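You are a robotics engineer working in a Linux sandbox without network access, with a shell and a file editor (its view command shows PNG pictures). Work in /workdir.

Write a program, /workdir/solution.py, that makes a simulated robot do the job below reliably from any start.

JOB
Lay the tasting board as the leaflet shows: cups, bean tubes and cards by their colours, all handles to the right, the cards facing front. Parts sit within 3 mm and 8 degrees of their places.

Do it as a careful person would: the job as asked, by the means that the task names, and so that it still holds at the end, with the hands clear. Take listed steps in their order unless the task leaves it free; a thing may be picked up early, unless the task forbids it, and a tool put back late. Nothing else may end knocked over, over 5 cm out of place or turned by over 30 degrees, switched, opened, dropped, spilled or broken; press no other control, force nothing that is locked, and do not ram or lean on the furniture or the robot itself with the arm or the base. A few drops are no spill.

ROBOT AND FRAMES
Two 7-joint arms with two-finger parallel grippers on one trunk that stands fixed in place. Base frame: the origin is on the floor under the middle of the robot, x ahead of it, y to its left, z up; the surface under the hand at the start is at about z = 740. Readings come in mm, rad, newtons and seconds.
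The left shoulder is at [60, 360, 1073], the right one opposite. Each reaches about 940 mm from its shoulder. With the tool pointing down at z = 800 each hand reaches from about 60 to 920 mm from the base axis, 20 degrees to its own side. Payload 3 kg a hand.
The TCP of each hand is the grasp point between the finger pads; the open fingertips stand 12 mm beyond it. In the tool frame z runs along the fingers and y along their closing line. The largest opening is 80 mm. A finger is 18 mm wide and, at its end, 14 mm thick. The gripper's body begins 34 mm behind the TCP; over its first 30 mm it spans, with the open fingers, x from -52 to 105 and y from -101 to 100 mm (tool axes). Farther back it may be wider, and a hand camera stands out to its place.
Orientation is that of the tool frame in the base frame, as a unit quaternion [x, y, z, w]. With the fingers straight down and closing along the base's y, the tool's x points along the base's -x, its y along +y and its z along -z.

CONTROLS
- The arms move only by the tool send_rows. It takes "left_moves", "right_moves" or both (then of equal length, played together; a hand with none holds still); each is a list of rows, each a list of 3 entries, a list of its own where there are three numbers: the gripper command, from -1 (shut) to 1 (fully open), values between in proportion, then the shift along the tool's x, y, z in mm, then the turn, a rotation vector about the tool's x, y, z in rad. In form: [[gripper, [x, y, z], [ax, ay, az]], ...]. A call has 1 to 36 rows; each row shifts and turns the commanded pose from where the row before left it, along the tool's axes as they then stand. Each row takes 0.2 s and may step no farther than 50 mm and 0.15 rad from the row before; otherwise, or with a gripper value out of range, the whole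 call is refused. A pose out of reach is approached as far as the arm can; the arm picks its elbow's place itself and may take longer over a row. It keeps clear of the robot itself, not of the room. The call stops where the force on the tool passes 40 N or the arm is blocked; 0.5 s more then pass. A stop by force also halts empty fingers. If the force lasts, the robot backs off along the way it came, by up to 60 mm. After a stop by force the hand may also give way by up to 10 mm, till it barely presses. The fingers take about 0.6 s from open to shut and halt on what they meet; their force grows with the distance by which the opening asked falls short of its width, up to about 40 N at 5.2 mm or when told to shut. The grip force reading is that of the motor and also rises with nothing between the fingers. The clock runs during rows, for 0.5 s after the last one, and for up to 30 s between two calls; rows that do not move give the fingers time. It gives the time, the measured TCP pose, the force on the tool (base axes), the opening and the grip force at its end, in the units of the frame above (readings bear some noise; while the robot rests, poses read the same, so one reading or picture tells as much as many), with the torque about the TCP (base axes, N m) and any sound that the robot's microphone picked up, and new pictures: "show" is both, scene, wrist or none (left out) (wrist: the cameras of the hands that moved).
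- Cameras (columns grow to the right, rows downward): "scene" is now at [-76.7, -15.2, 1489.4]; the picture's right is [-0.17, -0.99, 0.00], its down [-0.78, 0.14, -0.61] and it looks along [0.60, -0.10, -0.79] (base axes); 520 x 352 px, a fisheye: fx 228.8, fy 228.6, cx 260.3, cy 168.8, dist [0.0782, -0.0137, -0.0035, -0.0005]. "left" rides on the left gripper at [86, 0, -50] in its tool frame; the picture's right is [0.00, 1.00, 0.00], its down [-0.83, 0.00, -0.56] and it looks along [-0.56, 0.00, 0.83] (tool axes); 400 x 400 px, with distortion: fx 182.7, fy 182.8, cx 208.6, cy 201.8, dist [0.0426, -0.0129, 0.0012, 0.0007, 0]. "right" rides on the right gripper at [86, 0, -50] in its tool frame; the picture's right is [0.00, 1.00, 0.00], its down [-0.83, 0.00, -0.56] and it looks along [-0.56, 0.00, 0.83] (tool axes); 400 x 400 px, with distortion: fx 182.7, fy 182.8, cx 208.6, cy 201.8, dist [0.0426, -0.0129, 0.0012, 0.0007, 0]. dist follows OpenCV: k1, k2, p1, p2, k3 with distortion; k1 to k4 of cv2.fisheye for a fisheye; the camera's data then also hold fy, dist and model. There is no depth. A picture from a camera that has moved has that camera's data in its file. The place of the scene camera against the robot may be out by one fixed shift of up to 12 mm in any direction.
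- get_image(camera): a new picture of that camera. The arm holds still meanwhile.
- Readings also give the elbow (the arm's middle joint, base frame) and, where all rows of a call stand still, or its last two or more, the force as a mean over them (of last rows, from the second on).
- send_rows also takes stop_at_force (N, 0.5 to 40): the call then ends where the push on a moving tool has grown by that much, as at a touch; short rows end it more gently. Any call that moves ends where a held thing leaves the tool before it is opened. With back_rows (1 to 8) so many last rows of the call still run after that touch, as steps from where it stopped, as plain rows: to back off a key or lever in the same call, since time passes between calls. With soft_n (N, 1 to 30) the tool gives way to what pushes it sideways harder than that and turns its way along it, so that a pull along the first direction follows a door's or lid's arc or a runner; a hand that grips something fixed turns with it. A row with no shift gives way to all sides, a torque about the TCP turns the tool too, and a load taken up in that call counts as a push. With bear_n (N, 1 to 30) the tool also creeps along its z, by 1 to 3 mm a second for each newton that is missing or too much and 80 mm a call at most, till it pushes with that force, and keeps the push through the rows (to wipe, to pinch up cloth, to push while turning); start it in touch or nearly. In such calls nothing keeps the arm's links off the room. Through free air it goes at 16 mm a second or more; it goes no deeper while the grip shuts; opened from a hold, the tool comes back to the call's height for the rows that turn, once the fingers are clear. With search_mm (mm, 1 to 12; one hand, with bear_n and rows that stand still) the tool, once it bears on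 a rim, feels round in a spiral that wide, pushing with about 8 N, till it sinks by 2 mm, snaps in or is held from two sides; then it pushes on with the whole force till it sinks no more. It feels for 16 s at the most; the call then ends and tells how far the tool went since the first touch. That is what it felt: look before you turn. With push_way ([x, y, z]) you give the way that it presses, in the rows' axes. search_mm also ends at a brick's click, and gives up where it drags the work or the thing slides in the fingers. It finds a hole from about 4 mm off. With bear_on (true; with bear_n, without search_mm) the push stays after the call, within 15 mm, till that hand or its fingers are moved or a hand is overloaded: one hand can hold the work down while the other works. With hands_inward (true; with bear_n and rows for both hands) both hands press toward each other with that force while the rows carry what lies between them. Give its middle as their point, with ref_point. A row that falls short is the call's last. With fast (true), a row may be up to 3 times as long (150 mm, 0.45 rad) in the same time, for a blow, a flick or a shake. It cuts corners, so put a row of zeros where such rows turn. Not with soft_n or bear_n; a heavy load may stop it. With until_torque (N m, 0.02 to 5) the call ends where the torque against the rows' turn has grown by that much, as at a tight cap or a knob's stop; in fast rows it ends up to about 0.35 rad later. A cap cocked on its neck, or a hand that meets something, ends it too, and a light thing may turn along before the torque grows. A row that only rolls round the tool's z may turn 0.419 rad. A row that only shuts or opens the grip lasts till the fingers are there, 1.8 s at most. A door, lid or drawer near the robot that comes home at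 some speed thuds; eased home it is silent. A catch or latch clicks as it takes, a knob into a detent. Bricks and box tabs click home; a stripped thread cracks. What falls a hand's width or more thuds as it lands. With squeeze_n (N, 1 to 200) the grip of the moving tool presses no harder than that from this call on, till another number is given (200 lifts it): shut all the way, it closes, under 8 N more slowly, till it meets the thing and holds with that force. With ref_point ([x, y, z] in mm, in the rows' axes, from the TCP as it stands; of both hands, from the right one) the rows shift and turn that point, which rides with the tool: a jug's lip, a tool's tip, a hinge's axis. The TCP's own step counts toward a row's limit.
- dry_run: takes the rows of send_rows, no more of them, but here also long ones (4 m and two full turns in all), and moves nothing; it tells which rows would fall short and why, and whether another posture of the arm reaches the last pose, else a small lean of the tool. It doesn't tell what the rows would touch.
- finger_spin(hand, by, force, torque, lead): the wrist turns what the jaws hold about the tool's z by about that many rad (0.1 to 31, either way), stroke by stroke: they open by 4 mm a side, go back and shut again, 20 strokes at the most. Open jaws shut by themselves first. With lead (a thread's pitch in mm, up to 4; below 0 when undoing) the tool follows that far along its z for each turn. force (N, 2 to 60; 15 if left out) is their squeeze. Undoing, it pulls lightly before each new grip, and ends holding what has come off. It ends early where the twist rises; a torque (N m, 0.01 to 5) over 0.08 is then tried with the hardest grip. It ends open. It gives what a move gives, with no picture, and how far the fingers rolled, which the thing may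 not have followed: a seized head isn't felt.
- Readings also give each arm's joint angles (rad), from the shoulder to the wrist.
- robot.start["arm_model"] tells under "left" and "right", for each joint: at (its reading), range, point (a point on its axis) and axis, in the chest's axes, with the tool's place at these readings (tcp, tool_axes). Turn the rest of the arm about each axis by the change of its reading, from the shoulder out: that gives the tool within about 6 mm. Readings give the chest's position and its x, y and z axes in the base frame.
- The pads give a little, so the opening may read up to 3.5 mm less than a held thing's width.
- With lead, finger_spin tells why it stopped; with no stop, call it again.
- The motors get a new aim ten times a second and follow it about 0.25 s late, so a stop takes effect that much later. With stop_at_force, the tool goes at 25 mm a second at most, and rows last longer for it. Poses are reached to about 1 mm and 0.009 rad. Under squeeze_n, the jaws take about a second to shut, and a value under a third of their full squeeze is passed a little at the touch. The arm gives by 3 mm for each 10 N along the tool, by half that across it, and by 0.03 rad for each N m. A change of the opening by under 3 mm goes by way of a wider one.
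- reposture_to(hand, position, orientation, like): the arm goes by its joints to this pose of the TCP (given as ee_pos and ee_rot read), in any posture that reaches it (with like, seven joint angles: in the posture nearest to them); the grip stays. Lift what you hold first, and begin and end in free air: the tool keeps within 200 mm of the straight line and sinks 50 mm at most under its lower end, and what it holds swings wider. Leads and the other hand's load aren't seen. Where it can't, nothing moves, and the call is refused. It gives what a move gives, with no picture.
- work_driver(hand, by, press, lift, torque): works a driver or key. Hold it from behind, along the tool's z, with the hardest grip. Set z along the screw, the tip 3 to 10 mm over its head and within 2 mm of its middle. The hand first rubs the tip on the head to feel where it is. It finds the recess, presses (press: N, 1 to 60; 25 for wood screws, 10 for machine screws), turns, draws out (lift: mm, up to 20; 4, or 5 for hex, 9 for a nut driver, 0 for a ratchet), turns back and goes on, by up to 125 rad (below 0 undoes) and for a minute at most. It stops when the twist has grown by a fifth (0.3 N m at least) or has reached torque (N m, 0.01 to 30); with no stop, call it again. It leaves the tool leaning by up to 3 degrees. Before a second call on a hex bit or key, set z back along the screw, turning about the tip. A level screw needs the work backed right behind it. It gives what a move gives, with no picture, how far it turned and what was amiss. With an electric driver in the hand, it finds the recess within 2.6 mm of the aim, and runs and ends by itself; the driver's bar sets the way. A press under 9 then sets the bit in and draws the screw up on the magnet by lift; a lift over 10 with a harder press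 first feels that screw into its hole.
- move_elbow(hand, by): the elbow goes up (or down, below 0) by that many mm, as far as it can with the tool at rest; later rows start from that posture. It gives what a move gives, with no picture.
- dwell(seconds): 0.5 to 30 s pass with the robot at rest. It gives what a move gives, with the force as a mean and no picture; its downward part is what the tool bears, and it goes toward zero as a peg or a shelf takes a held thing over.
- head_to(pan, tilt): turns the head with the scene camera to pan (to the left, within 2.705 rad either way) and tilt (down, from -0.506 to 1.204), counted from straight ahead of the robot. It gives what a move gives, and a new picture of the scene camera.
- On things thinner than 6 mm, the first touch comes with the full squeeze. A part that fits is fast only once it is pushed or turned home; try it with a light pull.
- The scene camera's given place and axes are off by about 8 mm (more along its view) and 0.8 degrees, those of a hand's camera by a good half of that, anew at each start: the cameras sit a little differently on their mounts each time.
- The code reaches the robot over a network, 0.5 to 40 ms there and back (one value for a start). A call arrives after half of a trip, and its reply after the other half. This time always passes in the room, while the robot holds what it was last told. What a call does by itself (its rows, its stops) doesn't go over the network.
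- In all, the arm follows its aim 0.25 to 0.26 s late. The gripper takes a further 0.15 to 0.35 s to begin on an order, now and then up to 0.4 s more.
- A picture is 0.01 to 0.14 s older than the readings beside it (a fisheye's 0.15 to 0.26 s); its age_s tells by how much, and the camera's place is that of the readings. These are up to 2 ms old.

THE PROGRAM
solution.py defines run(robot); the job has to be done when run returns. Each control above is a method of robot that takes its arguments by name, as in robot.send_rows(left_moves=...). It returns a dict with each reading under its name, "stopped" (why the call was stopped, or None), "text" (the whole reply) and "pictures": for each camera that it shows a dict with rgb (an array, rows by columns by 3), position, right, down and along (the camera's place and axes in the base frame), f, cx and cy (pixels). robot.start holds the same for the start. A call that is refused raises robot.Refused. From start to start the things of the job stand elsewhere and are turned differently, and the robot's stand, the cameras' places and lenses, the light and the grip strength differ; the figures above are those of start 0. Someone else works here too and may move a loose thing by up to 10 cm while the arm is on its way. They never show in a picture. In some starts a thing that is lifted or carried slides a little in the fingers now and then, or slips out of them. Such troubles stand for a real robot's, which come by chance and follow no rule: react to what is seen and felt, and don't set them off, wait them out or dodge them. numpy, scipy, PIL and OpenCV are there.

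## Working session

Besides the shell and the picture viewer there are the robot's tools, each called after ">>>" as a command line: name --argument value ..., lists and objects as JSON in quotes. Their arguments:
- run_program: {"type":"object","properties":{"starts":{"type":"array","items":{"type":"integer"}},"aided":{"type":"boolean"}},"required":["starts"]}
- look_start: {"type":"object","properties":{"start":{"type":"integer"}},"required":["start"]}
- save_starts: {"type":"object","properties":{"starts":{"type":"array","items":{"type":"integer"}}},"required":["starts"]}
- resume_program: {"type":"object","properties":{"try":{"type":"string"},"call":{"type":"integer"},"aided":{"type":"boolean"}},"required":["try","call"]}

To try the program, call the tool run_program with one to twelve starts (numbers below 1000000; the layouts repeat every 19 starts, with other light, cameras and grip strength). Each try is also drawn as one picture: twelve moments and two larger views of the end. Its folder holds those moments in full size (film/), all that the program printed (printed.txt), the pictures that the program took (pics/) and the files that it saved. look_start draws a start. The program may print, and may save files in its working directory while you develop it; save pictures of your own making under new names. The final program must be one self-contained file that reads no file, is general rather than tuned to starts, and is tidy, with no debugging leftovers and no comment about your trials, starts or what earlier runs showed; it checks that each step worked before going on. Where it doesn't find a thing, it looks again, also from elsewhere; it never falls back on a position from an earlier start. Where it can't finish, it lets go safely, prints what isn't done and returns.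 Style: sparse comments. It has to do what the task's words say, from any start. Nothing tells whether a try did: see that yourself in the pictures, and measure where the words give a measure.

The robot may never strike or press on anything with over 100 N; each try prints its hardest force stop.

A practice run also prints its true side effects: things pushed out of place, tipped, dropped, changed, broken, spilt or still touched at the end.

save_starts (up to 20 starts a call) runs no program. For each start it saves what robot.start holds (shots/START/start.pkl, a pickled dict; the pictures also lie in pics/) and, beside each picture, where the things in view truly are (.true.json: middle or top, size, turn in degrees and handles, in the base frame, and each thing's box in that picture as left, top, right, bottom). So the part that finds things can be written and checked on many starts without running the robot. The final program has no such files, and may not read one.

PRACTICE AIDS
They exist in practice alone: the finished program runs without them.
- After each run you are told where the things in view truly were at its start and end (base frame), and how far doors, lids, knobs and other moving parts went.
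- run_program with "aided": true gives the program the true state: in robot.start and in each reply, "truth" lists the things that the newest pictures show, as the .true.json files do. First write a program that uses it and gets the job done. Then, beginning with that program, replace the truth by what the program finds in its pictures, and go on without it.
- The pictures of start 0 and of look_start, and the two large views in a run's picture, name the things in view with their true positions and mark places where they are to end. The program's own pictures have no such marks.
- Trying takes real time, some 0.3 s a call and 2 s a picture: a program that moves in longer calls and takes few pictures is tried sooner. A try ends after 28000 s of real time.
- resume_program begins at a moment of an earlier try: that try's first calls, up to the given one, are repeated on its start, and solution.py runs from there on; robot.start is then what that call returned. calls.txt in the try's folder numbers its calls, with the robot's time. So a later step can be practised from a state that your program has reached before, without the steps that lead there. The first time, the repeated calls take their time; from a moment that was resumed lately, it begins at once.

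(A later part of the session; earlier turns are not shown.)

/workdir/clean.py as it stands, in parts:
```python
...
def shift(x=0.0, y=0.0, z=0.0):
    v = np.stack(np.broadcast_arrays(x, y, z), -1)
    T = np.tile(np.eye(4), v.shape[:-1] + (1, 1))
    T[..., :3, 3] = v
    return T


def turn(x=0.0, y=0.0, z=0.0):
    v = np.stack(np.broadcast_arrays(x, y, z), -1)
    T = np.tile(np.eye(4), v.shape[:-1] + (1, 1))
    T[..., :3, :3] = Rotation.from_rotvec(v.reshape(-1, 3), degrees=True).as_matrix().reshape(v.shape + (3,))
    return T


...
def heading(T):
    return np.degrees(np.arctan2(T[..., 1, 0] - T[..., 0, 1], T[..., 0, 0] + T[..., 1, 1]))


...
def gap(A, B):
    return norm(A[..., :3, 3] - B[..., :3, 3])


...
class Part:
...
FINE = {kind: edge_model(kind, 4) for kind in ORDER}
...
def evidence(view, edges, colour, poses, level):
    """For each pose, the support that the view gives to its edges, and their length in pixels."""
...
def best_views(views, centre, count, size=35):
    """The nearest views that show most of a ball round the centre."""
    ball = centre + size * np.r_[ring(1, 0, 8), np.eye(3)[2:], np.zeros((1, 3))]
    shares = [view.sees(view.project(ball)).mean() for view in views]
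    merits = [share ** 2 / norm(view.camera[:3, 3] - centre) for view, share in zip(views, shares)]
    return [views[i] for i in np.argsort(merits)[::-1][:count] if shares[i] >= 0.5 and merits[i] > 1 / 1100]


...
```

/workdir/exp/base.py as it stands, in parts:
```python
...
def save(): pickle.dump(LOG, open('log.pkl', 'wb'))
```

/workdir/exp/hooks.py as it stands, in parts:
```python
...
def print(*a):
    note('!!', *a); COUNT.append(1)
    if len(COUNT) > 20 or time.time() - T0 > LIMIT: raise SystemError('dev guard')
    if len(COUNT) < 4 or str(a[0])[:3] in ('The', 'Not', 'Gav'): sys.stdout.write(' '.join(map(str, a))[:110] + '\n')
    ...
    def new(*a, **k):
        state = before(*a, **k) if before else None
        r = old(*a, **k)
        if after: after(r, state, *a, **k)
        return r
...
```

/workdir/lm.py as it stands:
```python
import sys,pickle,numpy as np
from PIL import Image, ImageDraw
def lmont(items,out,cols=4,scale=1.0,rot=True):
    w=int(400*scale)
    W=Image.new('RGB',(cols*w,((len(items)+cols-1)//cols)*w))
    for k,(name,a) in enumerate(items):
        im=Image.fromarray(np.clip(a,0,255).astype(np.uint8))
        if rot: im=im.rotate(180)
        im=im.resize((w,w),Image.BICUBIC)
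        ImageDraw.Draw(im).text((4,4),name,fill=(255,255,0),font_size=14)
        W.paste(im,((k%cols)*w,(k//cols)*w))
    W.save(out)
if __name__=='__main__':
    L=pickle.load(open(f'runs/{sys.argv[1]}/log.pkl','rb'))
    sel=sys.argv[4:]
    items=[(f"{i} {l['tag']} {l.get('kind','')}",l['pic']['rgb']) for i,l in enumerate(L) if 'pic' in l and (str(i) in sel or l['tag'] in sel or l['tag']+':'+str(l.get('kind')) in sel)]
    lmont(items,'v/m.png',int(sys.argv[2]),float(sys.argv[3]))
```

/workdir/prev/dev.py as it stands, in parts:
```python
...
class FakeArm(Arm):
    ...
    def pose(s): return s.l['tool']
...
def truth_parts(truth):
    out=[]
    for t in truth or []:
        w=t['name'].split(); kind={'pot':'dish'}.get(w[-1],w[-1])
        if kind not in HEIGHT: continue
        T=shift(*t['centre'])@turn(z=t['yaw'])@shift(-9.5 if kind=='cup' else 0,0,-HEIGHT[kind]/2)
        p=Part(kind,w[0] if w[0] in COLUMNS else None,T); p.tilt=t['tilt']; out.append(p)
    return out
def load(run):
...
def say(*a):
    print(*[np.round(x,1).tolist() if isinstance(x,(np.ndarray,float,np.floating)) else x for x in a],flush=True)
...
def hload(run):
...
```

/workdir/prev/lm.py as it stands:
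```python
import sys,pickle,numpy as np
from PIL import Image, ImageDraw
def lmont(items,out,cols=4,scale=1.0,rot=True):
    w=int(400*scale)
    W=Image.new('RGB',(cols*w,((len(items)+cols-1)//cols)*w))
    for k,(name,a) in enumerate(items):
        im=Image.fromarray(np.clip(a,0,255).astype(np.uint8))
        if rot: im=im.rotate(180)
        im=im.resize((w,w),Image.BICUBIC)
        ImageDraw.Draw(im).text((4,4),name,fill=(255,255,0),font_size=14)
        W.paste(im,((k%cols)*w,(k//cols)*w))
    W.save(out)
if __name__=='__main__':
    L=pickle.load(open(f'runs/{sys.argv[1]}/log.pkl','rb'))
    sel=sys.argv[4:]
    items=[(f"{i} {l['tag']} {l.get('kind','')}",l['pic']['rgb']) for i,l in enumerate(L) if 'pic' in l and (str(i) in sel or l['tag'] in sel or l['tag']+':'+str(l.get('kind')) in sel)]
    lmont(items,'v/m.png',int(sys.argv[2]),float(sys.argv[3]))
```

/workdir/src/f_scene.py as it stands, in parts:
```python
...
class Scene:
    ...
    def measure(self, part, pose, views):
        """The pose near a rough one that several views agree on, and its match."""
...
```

View /workdir/v/m.png

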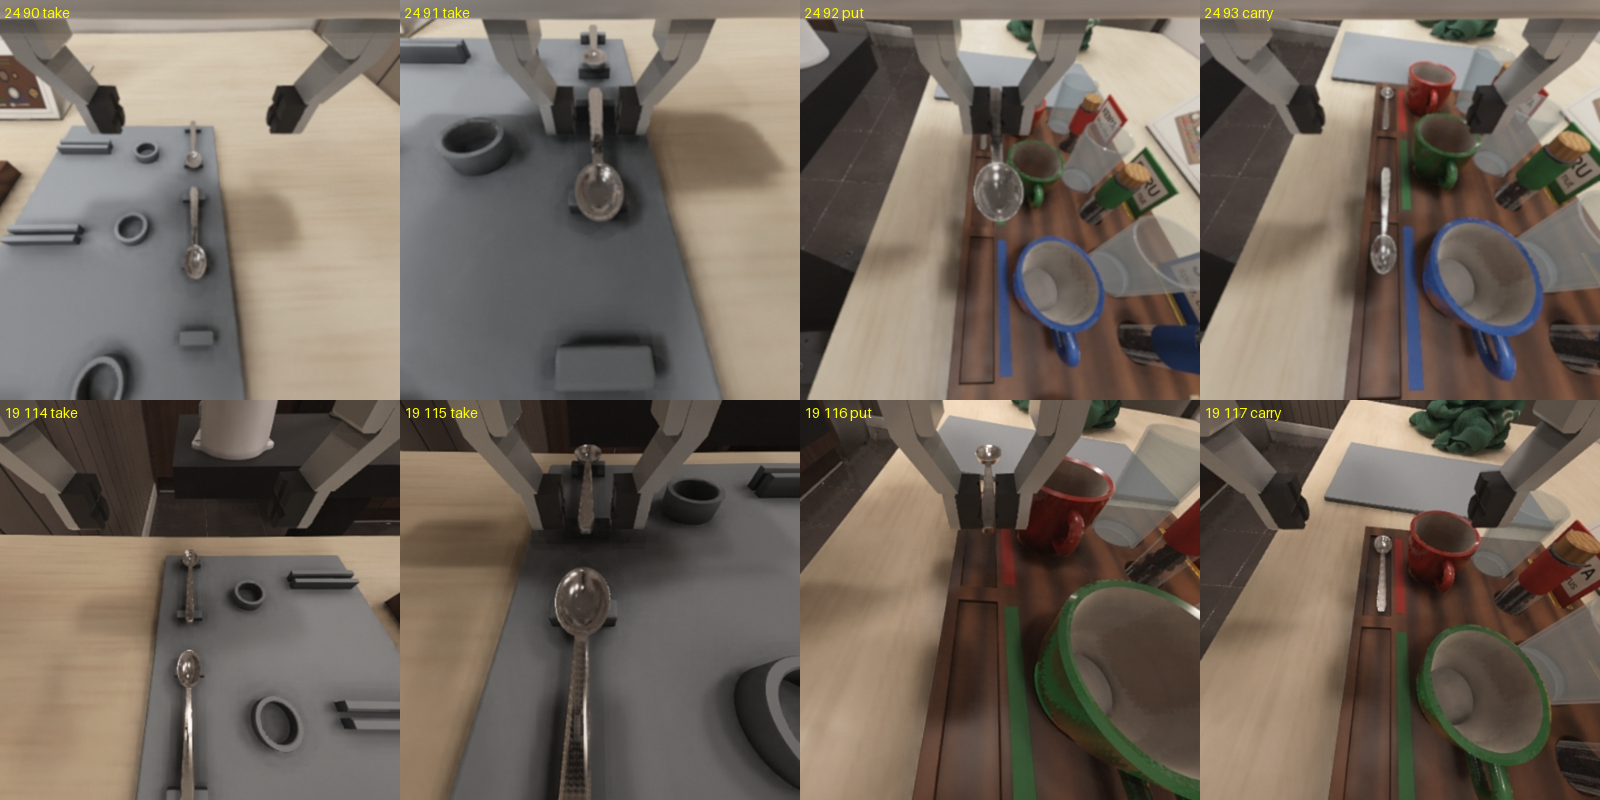

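```bash
cd /workdir && grep -E "search" runs/020_start24/trace.txt | head -14 | cut -c1-250; grep -h "search spoon" runs/020_*/trace.txt | cut -c1-250;  for r in 21 23 26; do echo == $r; grep -E "^(==|!!)" runs/020_start$r/trace.txt | cut -c1-120; grep -n "40 N\|stopped" runs/020_start$r/calls.txt | head -5 | cut -c1-200; done
```

```text
  search red card [(123, 543, -246, 748, 0)] 7 s
  search green card [(120, 662, -250, 748, 0)] 9 s
  search blue card [(116, 422, -241, 748, 0)] 6 s
  search red tube [(86, 669, -345, 748, 0)] 2 s
  search green tube [(104, 440, -321, 748, 0)] 3 s
  search blue tube [(110, 545, -325, 748, 0)] 4 s
  search red cup [(105, 592, 419, 748, 0)] 24 s
  search green cup [(109, 396, 419, 748, 0)] 29 s
  search blue cup [(101, 489, 420, 748, 0)] 27 s
  search dish [(114, 644, 313, 748, 0)] 5 s
  search glass [(103, 743, 366, 740, 0), (90, 466, 313, 748, 0), (86, 573, 308, 748, 0)] 18 s
  search spoon [(93, 597, -386, 756, 0), (89, 426, -380, 756, 0)] 31 s
  search spoon [(194, 441, 0, 765, 6)] 4 s
  search spoon [] 4 s
  search spoon [(113, 713, -454, 756, 0), (105, 595, -454, 756, 0), (103, 477, -454, 756, 0)] 7 s
  search spoon [(106, 534, -398, 756, 0), (105, 651, -397, 756, 0), (95, 415, -400, 756, 0)] 14 s
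  search spoon [(112, 614, -453, 756, 0), (110, 495, -461, 756, 0), (107, 378, -469, 756, 0)] 6 s
  search spoon [(120, 571, -481, 756, 0), (111, 336, -488, 756, 0), (105, 454, -484, 756, 0)] 7 s
  search spoon [(93, 597, -386, 756, 0), (89, 426, -380, 756, 0)] 31 s
  search spoon [(194, 441, 0, 765, 6)] 4 s
  search spoon [] 4 s
  search spoon [] 4 s
  search spoon [] 5 s
  search spoon [] 3 s
  search spoon [(129, 740, -406, 756, 0), (107, 621, -406, 756, 0), (78, 503, -407, 756, 0)] 15 s
== 21
== plan red card right contact [0.0, 0.0, 56.0] tilt 0.2 0.0 cost 2.6 seat shun 0 took 3.9 real 394
== plan green card right contact [0.0, 0.0, 56.0] tilt 0.4 0.0 cost 1.9 seat shun 0 took 0.2 real 420
== plan blue card right contact [0.0, 0.0, 56.0] tilt 0.5 0.0 cost 2.8 seat shun 0 took 0.2 real 445
== plan red tube right contact [0.0, 0.0, 64.0] tilt 0.0 0.0 cost 1.8 seat shun 0 took 0.3 real 472
== plan green tube right contact [0.0, 0.0, 64.0] tilt 15.0 15.0 cost 1.5 seat shun 0 took 0.3 real 498
== plan blue tube right contact [0.0, 0.0, 64.0] tilt 0.0 0.0 cost 0.8 seat shun 0 took 0.3 real 525
== plan glass left contact [0.0, 0.0, 56.0] tilt 0.0 0.0 cost 0.6 seat shun 0 took 2.2 real 554
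== plan glass left contact [0.0, 0.0, 56.0] tilt 0.0 0.0 cost 0.8 seat shun 0 took 0.3 real 577
== plan glass left contact [0.0, 0.0, 56.0] tilt 15.0 15.0 cost 2.3 seat shun 0 took 0.3 real 600
== plan dish left contact [0.0, 0.0, 29.0] tilt 0.0 0.0 cost 2.6 seat shun 0 took 0.2 real 625
== plan red cup left contact [0.0, 0.0, 46.0] tilt 0.0 0.0 cost 1.9 seat shun 0 took 0.9 real 648
== plan green cup right contact [0.0, 0.0, 46.0] tilt 15.0 15.0 cost 4.3 seat shun 0 took 2.2 real 673
== plan blue cup left contact [0.0, 0.0, 46.0] tilt 15.0 15.0 cost 3.0 seat shun 0 took 2.6 real 702
== plan spoon right contact [37.0, 0.0, 2.2] tilt 0.0 6.0 cost 5.4 seat shun 0 took 3.8 real 734
== plan spoon right contact [37.0, 0.0, 2.2] tilt 0.0 6.0 cost 4.6 seat shun 0 took 0.2 real 762
== plan spoon right contact [37.0, 0.0, 2.2] tilt 0.0 6.0 cost 4.2 seat shun 0 took 0.3 real 785
!! The board is laid.
== 23
== plan red card right contact [0.0, 0.0, 56.0] tilt 0.4 0.0 cost 2.4 seat shun 0 took 5.1 real 408
== plan green card right contact [0.0, 0.0, 56.0] tilt 0.7 0.0 cost 1.8 seat shun 0 took 0.1 real 436
!! the green card may not be where it should be
== plan blue card left contact [0.0, 0.0, 56.0] tilt 14.8 15.0 cost 3.2 seat shun 0 took 2.5 real 476
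== plan red tube right contact [0.0, 0.0, 64.0] tilt 0.0 0.0 cost 1.6 seat shun 0 took 3.3 real 509
== plan green tube right contact [0.0, 0.0, 64.0] tilt 15.0 15.0 cost 1.5 seat shun 0 took 0.4 real 537
== plan blue tube right contact [0.0, 0.0, 64.0] tilt 0.0 0.0 cost 0.8 seat shun 0 took 0.3 real 567
== plan glass left contact [0.0, 0.0, 56.0] tilt 0.0 0.0 cost 0.5 seat shun 0 took 1.8 real 603
== plan glass right contact [0.0, 0.0, 56.0] tilt 0.0 0.0 cost 0.8 seat shun 0 took 1.8 real 626
== plan glass right contact [0.0, 0.0, 56.0] tilt 0.0 0.0 cost 1.4 seat shun 0 took 0.2 real 647
== plan dish right contact [0.0, 0.0, 29.0] tilt 0.0 0.0 cost 2.2 seat shun 0 took 0.3 real 667
== plan red cup left contact [0.0, 0.0, 41.0] tilt 15.0 15.0 cost 1.6 seat shun 0 took 1.4 real 691
== plan green cup right contact [0.0, 0.0, 46.0] tilt 0.0 0.0 cost 3.2 seat shun 0 took 2.1 real 717
== plan blue cup left contact [0.0, 0.0, 46.0] tilt 15.0 15.0 cost 3.0 seat shun 0 took 3.2 real 747
== plan spoon right contact [37.0, 0.0, 2.2] tilt 0.0 6.0 cost 5.6 seat shun 0 took 3.4 real 777
== plan spoon right contact [32.0, 0.0, 2.2] tilt 0.0 6.0 cost 4.6 seat shun 0 took 0.2 real 807
== plan spoon right contact [32.0, 0.0, 2.2] tilt 0.0 6.0 cost 4.4 seat shun 0 took 0.4 real 837
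== plan green card right contact [0.0, 0.0, 56.0] tilt 5.4 0.0 cost 0.0 seat shun 0 took 2.5 real 888
!! The board is laid.
== 26
== plan red card right contact [0.0, 0.0, 56.0] tilt 34.6 35.0 cost 4.4 seat shun 0 took 0.3 real 403
!! the red card may not be where it should be
== plan green card right contact [0.0, 0.0, 56.0] tilt 0.6 0.0 cost 2.8 seat shun 0 took 2.3 real 459
== plan blue card right contact [0.0, 0.0, 56.0] tilt 14.9 15.0 cost 1.5 seat shun 0 took 0.2 real 487
!! the blue card may not be where it should be
== plan red tube right contact [0.0, 0.0, 64.0] tilt 15.0 15.0 cost 2.3 seat shun 0 took 0.7 real 523
== plan green tube right contact [0.0, 0.0, 64.0] tilt 0.0 0.0 cost 1.4 seat shun 0 took 0.4 real 550
== plan blue tube right contact [0.0, 0.0, 64.0] tilt 0.0 0.0 cost 0.9 seat shun 0 took 0.4 real 578
== plan glass left contact [0.0, 0.0, 56.0] tilt 0.0 0.0 cost 0.6 seat shun 0 took 2.5 real 607
== plan glass left contact [0.0, 0.0, 56.0] tilt 0.0 0.0 cost 0.9 seat shun 0 took 0.3 real 632
== plan glass left contact [0.0, 0.0, 56.0] tilt 0.0 0.0 cost 1.4 seat shun 0 took 0.3 real 655
== plan dish left contact [0.0, 0.0, 29.0] tilt 0.0 0.0 cost 2.5 seat shun 0 took 0.3 real 679
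== plan red cup left contact [0.0, 0.0, 46.0] tilt 0.0 0.0 cost 2.0 seat shun 0 took 0.5 real 706
== plan green cup left contact [0.0, 0.0, 46.0] tilt 0.0 0.0 cost 2.4 seat shun 0 took 0.5 real 729
!! something is in the way at the green cup
== plan green cup left contact [0.0, 0.0, 46.0] tilt 0.0 0.0 cost 2.1 seat shun 1 took 2.7 real 753
== plan blue cup left contact [0.0, 0.0, 46.0] tilt 15.0 15.0 cost 2.7 seat shun 1 took 0.4 real 778
!! the left hand holds nothing
!! the left arm stopped: stopped in row 15 (left hand): the held thing left the tool; the commanded pose is now the meas
== plan blue cup left contact [0.0, 0.0, 41.0] tilt 0.0 0.0 cost 2.5 seat shun 1 took 3.1 real 811
== plan spoon right contact [37.0, 0.0, 2.2] tilt 0.0 6.0 cost 4.9 seat shun 1 took 2.2 real 839
== plan spoon right contact [37.0, 0.0, 2.2] tilt 0.0 6.0 cost 4.2 seat shun 1 took 0.2 real 870
!! the spoon may not be where it should be
== plan spoon right contact [37.0, 0.0, 2.2] tilt 0.0 6.0 cost 4.2 seat shun 1 took 0.3 real 883
== plan spoon right contact [32.0, 0.0, 2.2] tilt 0.0 6.0 cost 3.7 seat shun 1 took 0.3 real 904
!! The board is laid.
```

```bash
cd /workdir && head -c 600 runs/020_start21/calls.txt; echo; grep -n -i "force" runs/020_start21/calls.txt | grep -v stop_at_force | head -5 | cut -c1-200; cat runs/020_start21/printed.txt; ls runs/020_start21 runs/020_start21/film; awk '/plan green cup/{f=1} f' runs/020_start26/trace.txt | grep -v "^   off" | cut -c1-150 | head -60
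```

```text
1 5.3 s send_rows
2 7.0 s send_rows
3 11.2 s send_rows
4 11.2 s get_image
5 14.7 s send_rows
6 14.8 s get_image
7 17.7 s send_rows
8 17.7 s get_image
9 23.6 s send_rows
10 23.6 s get_image
11 27.8 s send_rows
12 27.8 s get_image
13 30.8 s send_rows
14 30.8 s get_image
15 34.4 s send_rows
16 38.8 s send_rows
17 38.8 s get_image
18 41.8 s send_rows
19 41.8 s get_image
20 47.8 s send_rows
21 47.8 s get_image
22 51.9 s send_rows
23 51.9 s get_image
24 53.0 s move_elbow
25 55.9 s send_rows
26 55.9 s get_image
27 64.7 s send_rows
28 68.1 s send_rows
29 68.1 s get_image
30 70.1 s send_rows
31 70.1 s 
The board is laid.
runs/020_start21:
calls.txt
film
film.png
log.pkl
printed.txt
solution.py
trace.txt

runs/020_start21/film:
00_0s.png
01_24s.png
02_65s.png
03_88s.png
04_140s.png
05_178s.png
06_236s.png
07_298s.png
08_370s.png
09_460s.png
10_607s.png
11_715s.png
== plan green cup left contact [0.0, 0.0, 46.0] tilt 0.0 0.0 cost 2.4 seat shun 0 took 0.5 real 729
   sight 99 green cup m 98 d [0.5, 0.2]
   down 16.3 [0.7, -0.3] stop
!! something is in the way at the green cup
  measure 104 green cup 2 [514.4, 420.4, 748.2] d [2.4, 3.3]
  measure 104 blue cup 95 [604.6, 427.3, 747.8] d [0.5, 0.4]
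  search green cup [(111, 545, 358, 748, 0)] 5 s
== plan green cup left contact [0.0, 0.0, 46.0] tilt 0.0 0.0 cost 2.1 seat shun 1 took 2.7 real 753
   sight 105 green cup m 106 d [0.5, 0.4]
   down 1.1 [-0.4, 0.4] 
   sight 106 green cup m 76 d [0.6, 0.8]
   load 107 m [67, 69] d [0.0, 0.0, 0.0] 0.0 w 55.1
   board fit 1 59 [-0.1, 0.1]
   down 2.9 [-0.1, -0.8] stop
   sight 108 green cup m 103 d [0.3, 0.7]
== plan blue cup left contact [0.0, 0.0, 46.0] tilt 15.0 15.0 cost 2.7 seat shun 1 took 0.4 real 778
   sight 109 blue cup m 91 d [0.2, 0.4]
   down -0.5 [-0.4, -0.1] 
   sight 110 blue cup m 91 d [0.4, 0.6]
!! the left hand holds nothing
!! the left arm stopped: stopped in row 15 (left hand): the held thing left the tool; the commanded pose is now the measured one
  measure 115 red cup 76 [620.1, 164.7, 753.8] d [0.4, 1.3]
  measure 115 blue cup 1 [550.2, 260.9, 787.1] d [1.4, 2.2]
  measure 115 glass 87 [689.4, 177.9, 753.8] d [0.4, 0.0]
  search blue cup [(106, 560, 343, 748, 0)] 5 s
== plan blue cup left contact [0.0, 0.0, 41.0] tilt 0.0 0.0 cost 2.5 seat shun 1 took 3.1 real 811
   sight 116 blue cup m 98 d [0.3, 0.6]
   down 0.6 [0.0, 1.0] 
   sight 117 blue cup m 68 d [0.4, 0.0]
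   load 118 m [81, 82] d [0.4, 0.3, -0.1] 0.2 w 55.1
   board fit 1 66 [0.4, 0.0]
   down 3.1 [0.6, -0.2] stop
   sight 119 blue cup m 106 d [0.1, 0.3]
== plan spoon right contact [37.0, 0.0, 2.2] tilt 0.0 6.0 cost 4.9 seat shun 1 took 2.2 real 839
   sight 120 spoon m 80 d [0.2, 0.2]
   down 2.0 [0.3, 0.9] stop
   sight 121 spoon m 107 d [0.2, 0.2]
   load 122 m [77, 71] d [0.0, 0.0, 0.0] 0.0 w 7.0
   board fit 1 76 [0.3, -0.1]
   down 3.2 [-0.1, 0.3] stop
   sight 123 spoon m 126 d [0.5, 0.1]
== plan spoon right contact [37.0, 0.0, 2.2] tilt 0.0 6.0 cost 4.2 seat shun 1 took 0.2 real 870
   sight 124 spoon m 50 d [0.6, 0.5]
!! the spoon may not be where it should be
  measure 129 spoon 111 [503.1, -407.6, 755.8] d [0.4, 0.1]
== plan spoon right contact [37.0, 0.0, 2.2] tilt 0.0 6.0 cost 4.2 seat shun 1 took 0.3 real 883
   sight 130 spoon m 53 d [0.3, 0.3]
   down 2.2 [-1.0, -0.5] stop
   sight 131 spoon m 136 d [2.3, 0.9]
   load 132 m [40, 61] d [-0.2, 0.5, 1.1] 2.2 w 6.6
   board fit 1 60 [0.6, -0.6]
   down 1.0 [0.9, 0.4] 
   sight 133 spoon m 115 d [1.3, 0.5]
== plan spoon right contact [32.0, 0.0, 2.2] tilt 0.0 6.0 cost 3.7 seat shun 1 took 0.3 real 904
   sight 134 spoon m 84 d [0.4, 0.5]
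   down 2.2 [1.7, -0.6] 
   sight 135 spoon m 111 d [0.6, 0.3]
   load 136 m [58, 70] d [0.0, 0.0, 0.0] 0.0 w 6.7
   board fit 1 49 [1.0, -0.7]
   down 3.1 [-0.3, 0.7] stop
```

```bash
cd /workdir && for r in 21 23; do echo == $r; grep -E "^(==|   down|   elbow)" runs/020_start$r/trace.txt | sed -E 's/contact.*//; s/== plan//' | tr '\n' ' ' | sed 's/   */ /g' | fold -w 250; echo; grep off runs/020_start$r/trace.txt | awk -F'[][,]' '{d=sqrt($2*$2+$3*$3+$4*$4); if (d>6) print}' | head; done; grep -c . runs/020_start21/calls.txt; grep -v -E "send_rows$|get_image$|dry_run$|move_elbow$" runs/020_start21/calls.txt | head
```

```text
== 21
 elbow right [-16.2, -364.1, 1389.9] [-0.6, -0.3, 0.1] red card right down 0.1 [-0.2, -0.7] down 2.7 [0.2, 0.2] stop green card right down 1.0 [-0.2, 0.2] down 2.6 [0.1, 0.5] stop blue card right down 0.1 [0.0, -0.3] down 3.2 [0.7, -0.1] stop red tub
e right down 0.0 [-0.6, 0.1] down 2.8 [0.3, 0.4] stop green tube right down -0.3 [-0.4, -0.0] down 2.9 [0.5, -0.2] stop blue tube right down -0.1 [-0.2, -0.8] down 3.1 [-0.2, -0.8] stop glass left down 0.0 [1.1, 0.2] down 3.4 [-0.2, -0.4] stop glass 
left down -0.2 [0.0, -0.1] down 3.6 [0.3, -0.0] stop glass left down 0.0 [0.2, 0.8] down 3.4 [0.5, -0.1] stop dish left elbow left [252.5, 207.0, 1286.4] [-0.2, 0.8, -0.6] down 0.4 [0.1, -0.8] down 3.7 [0.4, 0.1] stop red cup left down -0.4 [-0.5, -0
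.0] down 3.1 [-0.1, 0.1] stop green cup right down 0.9 [-0.3, 0.1] elbow right [199.7, -81.2, 1177.2] [3.3, 1.8, -0.6] down 2.8 [-0.2, 0.2] stop blue cup left down -0.1 [-0.0, -0.5] down 3.0 [-0.5, -0.2] stop spoon right down 2.0 [0.4, -0.4] stop dow
n 2.9 [0.2, 0.7] stop spoon right down 1.7 [-0.3, 0.4] stop down 3.2 [-0.0, -0.3] stop spoon right down 1.7 [-0.4, 0.5] stop down 3.4 [0.1, 0.2] stop 
== 23
 red card right down 0.1 [-1.1, 0.3] down 3.3 [0.5, 0.9] stop green card right elbow right [260.6, -255.7, 1305.3] [-0.0, 0.6, -0.0] down -0.2 [1.8, 0.2] down 3.1 [-0.9, -0.1] stop blue card left down -0.3 [-0.8, 0.1] elbow left [172.4, 77.4, 1195.3]
 [2.2, -0.3, 0.0] down 3.1 [0.3, -0.3] stop red tube right down -1.0 [0.0, -0.9] down 3.1 [-0.1, 0.8] stop green tube right down 0.1 [-0.0, -0.3] down 2.9 [-1.1, -0.2] stop blue tube right down 1.6 [-0.2, 0.4] down 17.7 [0.2, 0.4] stop down 3.0 [-1.0
, 0.5] stop glass left elbow left [-91.1, 375.1, 1362.7] [1.1, 0.4, 0.2] down -0.1 [0.0, 0.9] down 3.5 [-0.3, -0.2] stop glass right down -0.1 [0.2, -0.4] down 3.1 [0.2, -0.0] stop glass right down 0.2 [0.4, -0.3] down 3.2 [0.5, 0.3] stop dish right 
down 0.3 [-0.3, 0.2] down 3.0 [-0.2, 0.2] stop red cup left down -1.7 [-0.1, -1.0] down 3.1 [-0.0, -0.7] stop green cup right down 0.2 [-0.0, 0.6] elbow right [185.3, -103.2, 1232.9] [-2.0, 1.4, 1.9] down 3.0 [0.1, 0.7] stop blue cup left elbow left 
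[-93.4, 387.4, 1359.3] [0.6, -0.0, -0.8] down 0.7 [0.8, -0.0] down 3.0 [0.5, 0.1] stop spoon right down 1.7 [-0.7, -0.2] stop elbow right [160.5, -456.8, 1369.3] [0.1, 0.1, 1.1] down 3.3 [-0.2, 0.2] stop spoon right elbow right [279.4, -352.0, 1313.1
] [0.3, -0.4, -0.7] down 1.9 [0.8, 1.2] stop elbow right [209.9, -467.7, 1340.8] [-0.2, -0.9, -0.1] down 3.2 [0.9, -0.8] stop spoon right elbow right [190.0, -354.9, 1373.1] [-0.2, -0.0, -0.7] down 1.7 [-0.3, 0.4] stop elbow right [258.1, -492.8, 129
4.2] [0.5, 0.3, 0.3] down 3.3 [-0.1, 0.0] stop elbow right [142.7, -386.1, 1383.5] [1.4, -0.9, -0.6] elbow right [-95.2, -406.3, 1360.2] [1.4, -1.1, -2.8] green card right down -0.3 [-0.1, -0.6] down 3.3 [-0.1, -0.1] stop elbow right [-94.1, -375.2, 
1362.6] [-0.1, 1.4, 1.5] 
465
```

```bash
cd /workdir && grep -n -B3 -A3 move_elbow runs/020_start21/calls.txt | cut -d: -f2- | sed 's/^[0-9]*-//' | tr '\n' ';' ; echo; grep -A12 "plan green cup" runs/020_start21/trace.txt | cut -c1-150; cat exp/dry.py | head -30; python - <<'E'
import pickle,numpy as np
s=pickle.load(open('/workdir/shots/0/start.pkl','rb'))
for k in ('left','right'):
    m=s['arm_model'][k]
    for kk,v in m.items(): print(k,kk,np.round(v,3).tolist())
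E
```

```text
21 47.8 s get_image;22 51.9 s send_rows;23 51.9 s get_image;24 53.0 s move_elbow;25 55.9 s send_rows;26 55.9 s get_image;27 64.7 s send_rows;-;282 435.4 s send_rows;283 435.4 s get_image;284 435.6 s dry_run;285 436.6 s move_elbow;286 440.0 s send_rows;287 440.0 s get_image;288 441.8 s send_rows;-;340 517.3 s get_image;341 519.0 s send_rows;342 520.7 s send_rows;343 521.8 s move_elbow;344 528.1 s send_rows;345 528.1 s get_image;346 529.2 s send_rows;
== plan green cup right contact [0.0, 0.0, 46.0] tilt 15.0 15.0 cost 4.3 seat shun 0 took 2.2 real 673
   off right [3.6, 2.9, -0.3] [-0.1, -0.2, -0.6]
   sight 83 green cup m 83 d [0.9, 0.4]
   off right [3.3, 2.4, -1.1] [-0.0, -0.2, -0.3]
   down 0.9 [-0.3, 0.1] 
   sight 84 green cup m 71 d [0.3, 0.3]
   off right [3.3, 1.6, -0.5] [-0.2, -0.3, -0.3]
   elbow right [199.7, -81.2, 1177.2] [3.3, 1.8, -0.6]
   load 85 m [51, 53] d [0.0, 0.0, 0.0] 0.0 w 54.8
   board fit 1 54 [0.2, -0.3]
   off right [1.3, 2.1, 0.9] [-0.0, -0.1, -0.5]
   down 2.8 [-0.2, 0.2] stop
   sight 86 green cup m 73 d [0.3, 0.2]


import pickle, time
def run(robot):
    arms = [Arm(robot,'left'), Arm(robot,'right')]
    for a in arms: a.move(tool_pose((420, 470*a.side, 1080)))
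    rng = np.random.default_rng(int(robot.start['left_ee_pos'][0]*10))
    a = arms[0]; a.move(tool_pose((520, 250, 950)))
    out = []; t0 = time.time()
    for k in range(700):
        T = tool_pose((rng.uniform(280,830), rng.uniform(-300,620), rng.uniform(760,860)), rng.uniform(-180,180), rng.uniform(-80,80) if k%3 else rng.uniform(-30,30))
        U = shift(z=80) @ T
        poses = a.between(a.aim, U); n = len(poses)
        poses = poses[n%4::4][:-1] + [U, T]
        rows, last = [], a.aim
        for P in poses:
            s = inv(last) @ P; rows.append([1.0, s[:3,3].tolist(), np.radians(rotvec(s)).tolist()]); last = P
        try: r = robot.dry_run(left_moves=rows)
        except Exception as e: r = dict(text=repr(e))
        out.append((T, len(rows), {k:v for k,v in r.items() if k!='pictures'}))
        if time.time()-t0 > 400: break
    pickle.dump((out, robot.start['arm_model'], a.reply), open('dry.pkl','wb'))
    print(len(out), time.time()-t0)
left at [0.222, 0.053, 0.111, 1.972, -0.007, 1.117, 0.336]
left range [[-2.862, 2.862], [-1.728, 1.728], [-2.862, 2.862], [0.105, 3.037], [-2.862, 2.862], [-0.576, 3.124], [-3.648, 2.077]]
left point [[60.0, 360.0, 0.0], [60.0, 360.0, 0.0], [76.4, 356.3, 315.6], [154.3, 329.3, 311.2], [514.5, 204.2, 217.0], [514.5, 204.2, 217.0], [597.5, 175.2, 110.0]]
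left axis [[0.0, 0.0, -1.0], [0.22, 0.975, 0.0], [-0.052, 0.012, -0.999], [0.327, 0.945, -0.006], [-0.849, 0.296, 0.438], [0.33, 0.944, 0.0], [0.0, 0.0, 1.0]]Traceback (most recent call last):
  File "<stdin>", line 5, in <module>
    return _wrapfunc(a, 'round', decimals=decimals, out=out)
    return _wrapit(obj, method, *args, **kwds)
    result = getattr(arr, method)(*args, **kwds)
numpy._core._exceptions._UFuncOutputCastingError: Cannot cast ufunc 'multiply' output from dtype('float64') to dtype('bool') with casting rule 'same_kind'
```

```bash
cd /workdir && sed -n 330,350p runs/020_start21/calls.txt | tr '\n' ';'; cat > solution.py <<'E'
def run(robot):
    print(robot.start["text"][:700])
    print(robot.start["right_elbow"], robot.start["right_joint angles"], robot.start["right_force"])
    robot.head_to(pan=0.0, tilt=1.1)
E
```

```text
330 505.9 s send_rows;331 505.9 s dry_run;332 511.0 s send_rows;333 511.0 s get_image;334 512.6 s send_rows;335 513.3 s send_rows;336 514.0 s send_rows;337 514.7 s send_rows;338 515.4 s send_rows;339 517.3 s send_rows;340 517.3 s get_image;341 519.0 s send_rows;342 520.7 s send_rows;343 521.8 s move_elbow;344 528.1 s send_rows;345 528.1 s get_image;346 529.2 s send_rows;347 530.7 s send_rows;348 531.4 s send_rows;349 532.1 s send_rows;350 532.8 s send_rows;
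```

>>> resume_program --try "020_start21" --call 343

```text
start 21: the program ran to its end; ended at 522 s after 1 calls; force stops 0; side effects: flight green cup is still touched; picture: runs/021_start21/film.png
truly, at the start (base frame, mm): tasting board middle [469.0, -44.0, 752.0], turned -91.0 degrees; red origin card middle [482.0, -323.0, 779.0], turned -86.0 degrees; red bean tube middle [597.0, -395.0, 791.0], turned -86.0 degrees; small water glass middle [335.0, 265.0, 784.0], turned 37.0 degrees; red tasting cup middle [550.0, 365.0, 774.0], turned -70.0 degrees; tasting spoon middle [378.0, -468.0, 759.0], turned 4.0 degrees; green origin card middle [602.0, -315.0, 779.0], turned -86.0 degrees; green bean tube middle [388.0, -408.0, 791.0], turned -86.0 degrees; small water glass middle [521.0, 273.0, 784.0], turned 177.0 degrees; green tasting cup middle [361.0, 365.0, 774.0], turned -105.0 degrees; tasting spoon middle [496.0, -460.0, 759.0], turned 4.0 degrees; blue origin card middle [363.0, -330.0, 779.0], turned -86.0 degrees; blue bean tube middle [492.0, -401.0, 791.0], turned -86.0 degrees; small water glass middle [316.0, 94.0, 776.0], turned -80.0 degrees; blue tasting cup middle [460.0, 366.0, 774.0], turned -55.0 degrees; tasting spoon middle [614.0, -453.0, 759.0], turned 4.0 degrees
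truly, at the end (base frame, mm): tasting board middle [469.0, -44.0, 752.0], turned -91.0 degrees; red bean tube middle [500.0, 64.0, 789.0], turned -42.0 degrees; red tasting cup middle [434.0, 90.0, 780.0], turned -91.0 degrees; green origin card middle [552.0, -18.0, 781.0], turned -91.0 degrees; small water glass middle [503.0, 114.0, 790.0], turned 161.0 degrees; green tasting cup middle [361.0, 365.0, 796.0], turned -105.0 degrees; small water glass middle [500.0, 7.0, 790.0], turned -80.0 degrees; blue tasting cup middle [460.0, 366.0, 774.0], turned -55.0 degrees; sugar cube pot middle [428.0, -207.0, 775.0], turned -97.0 degrees; tasting parts board middle [486.0, 322.0, 744.0], turned -90.0 degrees; green t-shirt middle [602.0, 583.0, 784.0]
clock: 520.6
left_ee_pos: [379.0, 420.1, 1098.9]
left_ee_rot: [0.0, 1.0, -0.001, -0.001]
left_force: [-0.6, -1.0, 0.2]
left_moment: [0.0, -0.01, -0.02]
left_width: 80.2
left_finger_force: 0.0
left_joint angles: [-0.033, -0.744, -0.133, 2.663, -0.094, 1.222, -0.099]
left_elbow: [-94.6, 366.8, 1361.0]
right_ee_pos: [358.8, 370.7, 823.4]
right_ee_rot: [-0.256, 0.958, 0.032, 0.129]
right_force: [0.4, 0.0, 0.0]
right_moment: [0.03, -0.05, -0.02]
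right_width: 54.9
right_finger_force: 25.8
right_joint angles: [1.033, 1.007, 0.251, 1.229, -0.541, 0.773, 0.988]
right_elbow: [200.6, -82.0, 1173.9]
right hand out of reach, approached as far as the arm can: row 1
chest position: [-0.1, 0.0, 1073.0]
ches
[200.6, -82.0, 1173.9] [1.033, 1.007, 0.251, 1.229, -0.541, 0.773, 0.988] [0.4, 0.0, 0.0]
```

```bash
cd /workdir && export OMP_NUM_THREADS=1; cat > t_q.py <<'E'
from dev import *
def thirds(T,V):
    E=FINE['spoon']; out=[]
    for lo,hi in((-99,-19),(-19,12),(12,99),(-19,99)):
        e=E[(E[:,0]>=lo)&(E[:,0]<hi)]
        s,l=np.sum([evidence(v,e,'pale',T[None],0) for v in V],0); out.append(int(400*(s/(l+40))[0]))
    return out
for run in ('020_start24','020_start26','020_start19','018_start9','020_start20'):
    L,arms,sc=hload(run)
    V=[l['view'] for l in L if l['tag'] in('find_board','look_over_table')][:30]
    tp=[p for l in L[:34] if l.get('truth') for p in truth_parts(l['truth']) if p.kind=='spoon']; ps=[]
    for p in tp:
        if not any(gap(p.pose,o.pose)<8 for o in ps): ps.append(p)
    ps.sort(key=lambda p:p.pose[0,3]); part=Part('spoon')
    c=[('true',p.pose) for p in ps]+[('chim',p.pose@shift(-65)@turn(z=180)) for p in ps[1:]]
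    for n,T in c:
        T,m=sc.measure(part,T,V); bv=best_views(V,T[:3,3],6)
        say(run,n,int(100*m),T[:3,3],heading(T),thirds(T,bv))
E
python t_q.py
```

```text
020_start24 true 89 [426.1, -379.7, 756.0] -1.7 [78, 89, 119, 122]
020_start24 true 80 [543.6, -383.7, 756.0] -0.9 [70, 70, 117, 110]
020_start24 true 91 [661.2, -387.8, 756.0] -1.0 [91, 88, 25, 91]
020_start24 chim 78 [478.9, -381.8, 756.0] 177.4 [79, -40, 114, 78]
020_start24 chim 93 [597.0, -385.5, 756.0] 177.5 [97, -13, 115, 92]
020_start26 true 78 [503.5, -406.7, 755.8] 1.2 [67, 54, 109, 111]
020_start26 true 107 [621.1, -406.1, 755.8] 0.8 [88, 122, 163, 165]
020_start26 true 129 [740.0, -405.8, 755.8] 0.4 [130, 110, 106, 128]
020_start26 chim 89 [556.5, -406.6, 755.8] 179.4 [102, -9, 112, 84]
020_start26 chim 92 [675.5, -405.9, 755.8] 179.8 [110, 6, 117, 86]
020_start19 true 103 [477.2, -453.7, 756.4] 0.6 [90, 105, 140, 142]
020_start19 true 105 [595.3, -453.6, 756.4] 0.7 [91, 103, 149, 146]
020_start19 true 113 [713.1, -454.2, 756.4] 0.6 [109, 96, 117, 126]
020_start19 chim 84 [530.6, -454.0, 756.4] 178.9 [111, -22, 100, 74]
020_start19 chim 89 [648.5, -453.8, 756.4] 179.2 [99, -27, 110, 84]
018_start9 true 123 [376.0, -403.2, 755.6] 0.4 [111, 123, 147, 157]
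018_start9 true 121 [494.1, -403.2, 755.6] 0.5 [110, 115, 150, 153]
018_start9 true 107 [612.2, -403.1, 755.6] 0.5 [107, 74, 100, 108]
018_start9 chim 93 [429.3, -403.2, 755.6] 179.7 [101, -17, 112, 91]
018_start9 chim 95 [548.0, -403.3, 755.6] 179.4 [121, -37, 119, 86]
020_start20 true 95 [415.0, -399.6, 756.2] 1.3 [82, 127, 110, 134]
020_start20 true 107 [533.6, -398.3, 756.2] 0.8 [97, 113, 126, 138]
020_start20 true 105 [651.1, -397.0, 756.2] 1.1 [95, 114, 114, 133]
020_start20 chim 86 [469.5, -398.8, 756.2] -179.4 [95, -14, 110, 83]
020_start20 chim 82 [586.8, -398.1, 756.2] -179.8 [82, -1, 111, 82]
```

```bash
cd /workdir && python - <<'E'
from PIL import Image
import glob
fs=[glob.glob('runs/021_start21/film/*')[-1]]+[sorted(glob.glob(f'runs/{r}/film/*'))[-1] for r in('020_start19','020_start23','020_start26','020_start24','018_start17')]
fs[0]=sorted(glob.glob('runs/021_start21/film/*'))[-1]
ims=[Image.open(f).convert('RGB') for f in fs]; print(ims[0].size)
w=520; h=int(w*ims[0].size[1]/ims[0].size[0]); W=Image.new('RGB',(3*w,2*h))
for k,im in enumerate(ims): W.paste(im.resize((w,h)),(k%3*w,k//3*h))
W.save('v/m.png')
E
```

```text
(640, 400)
```

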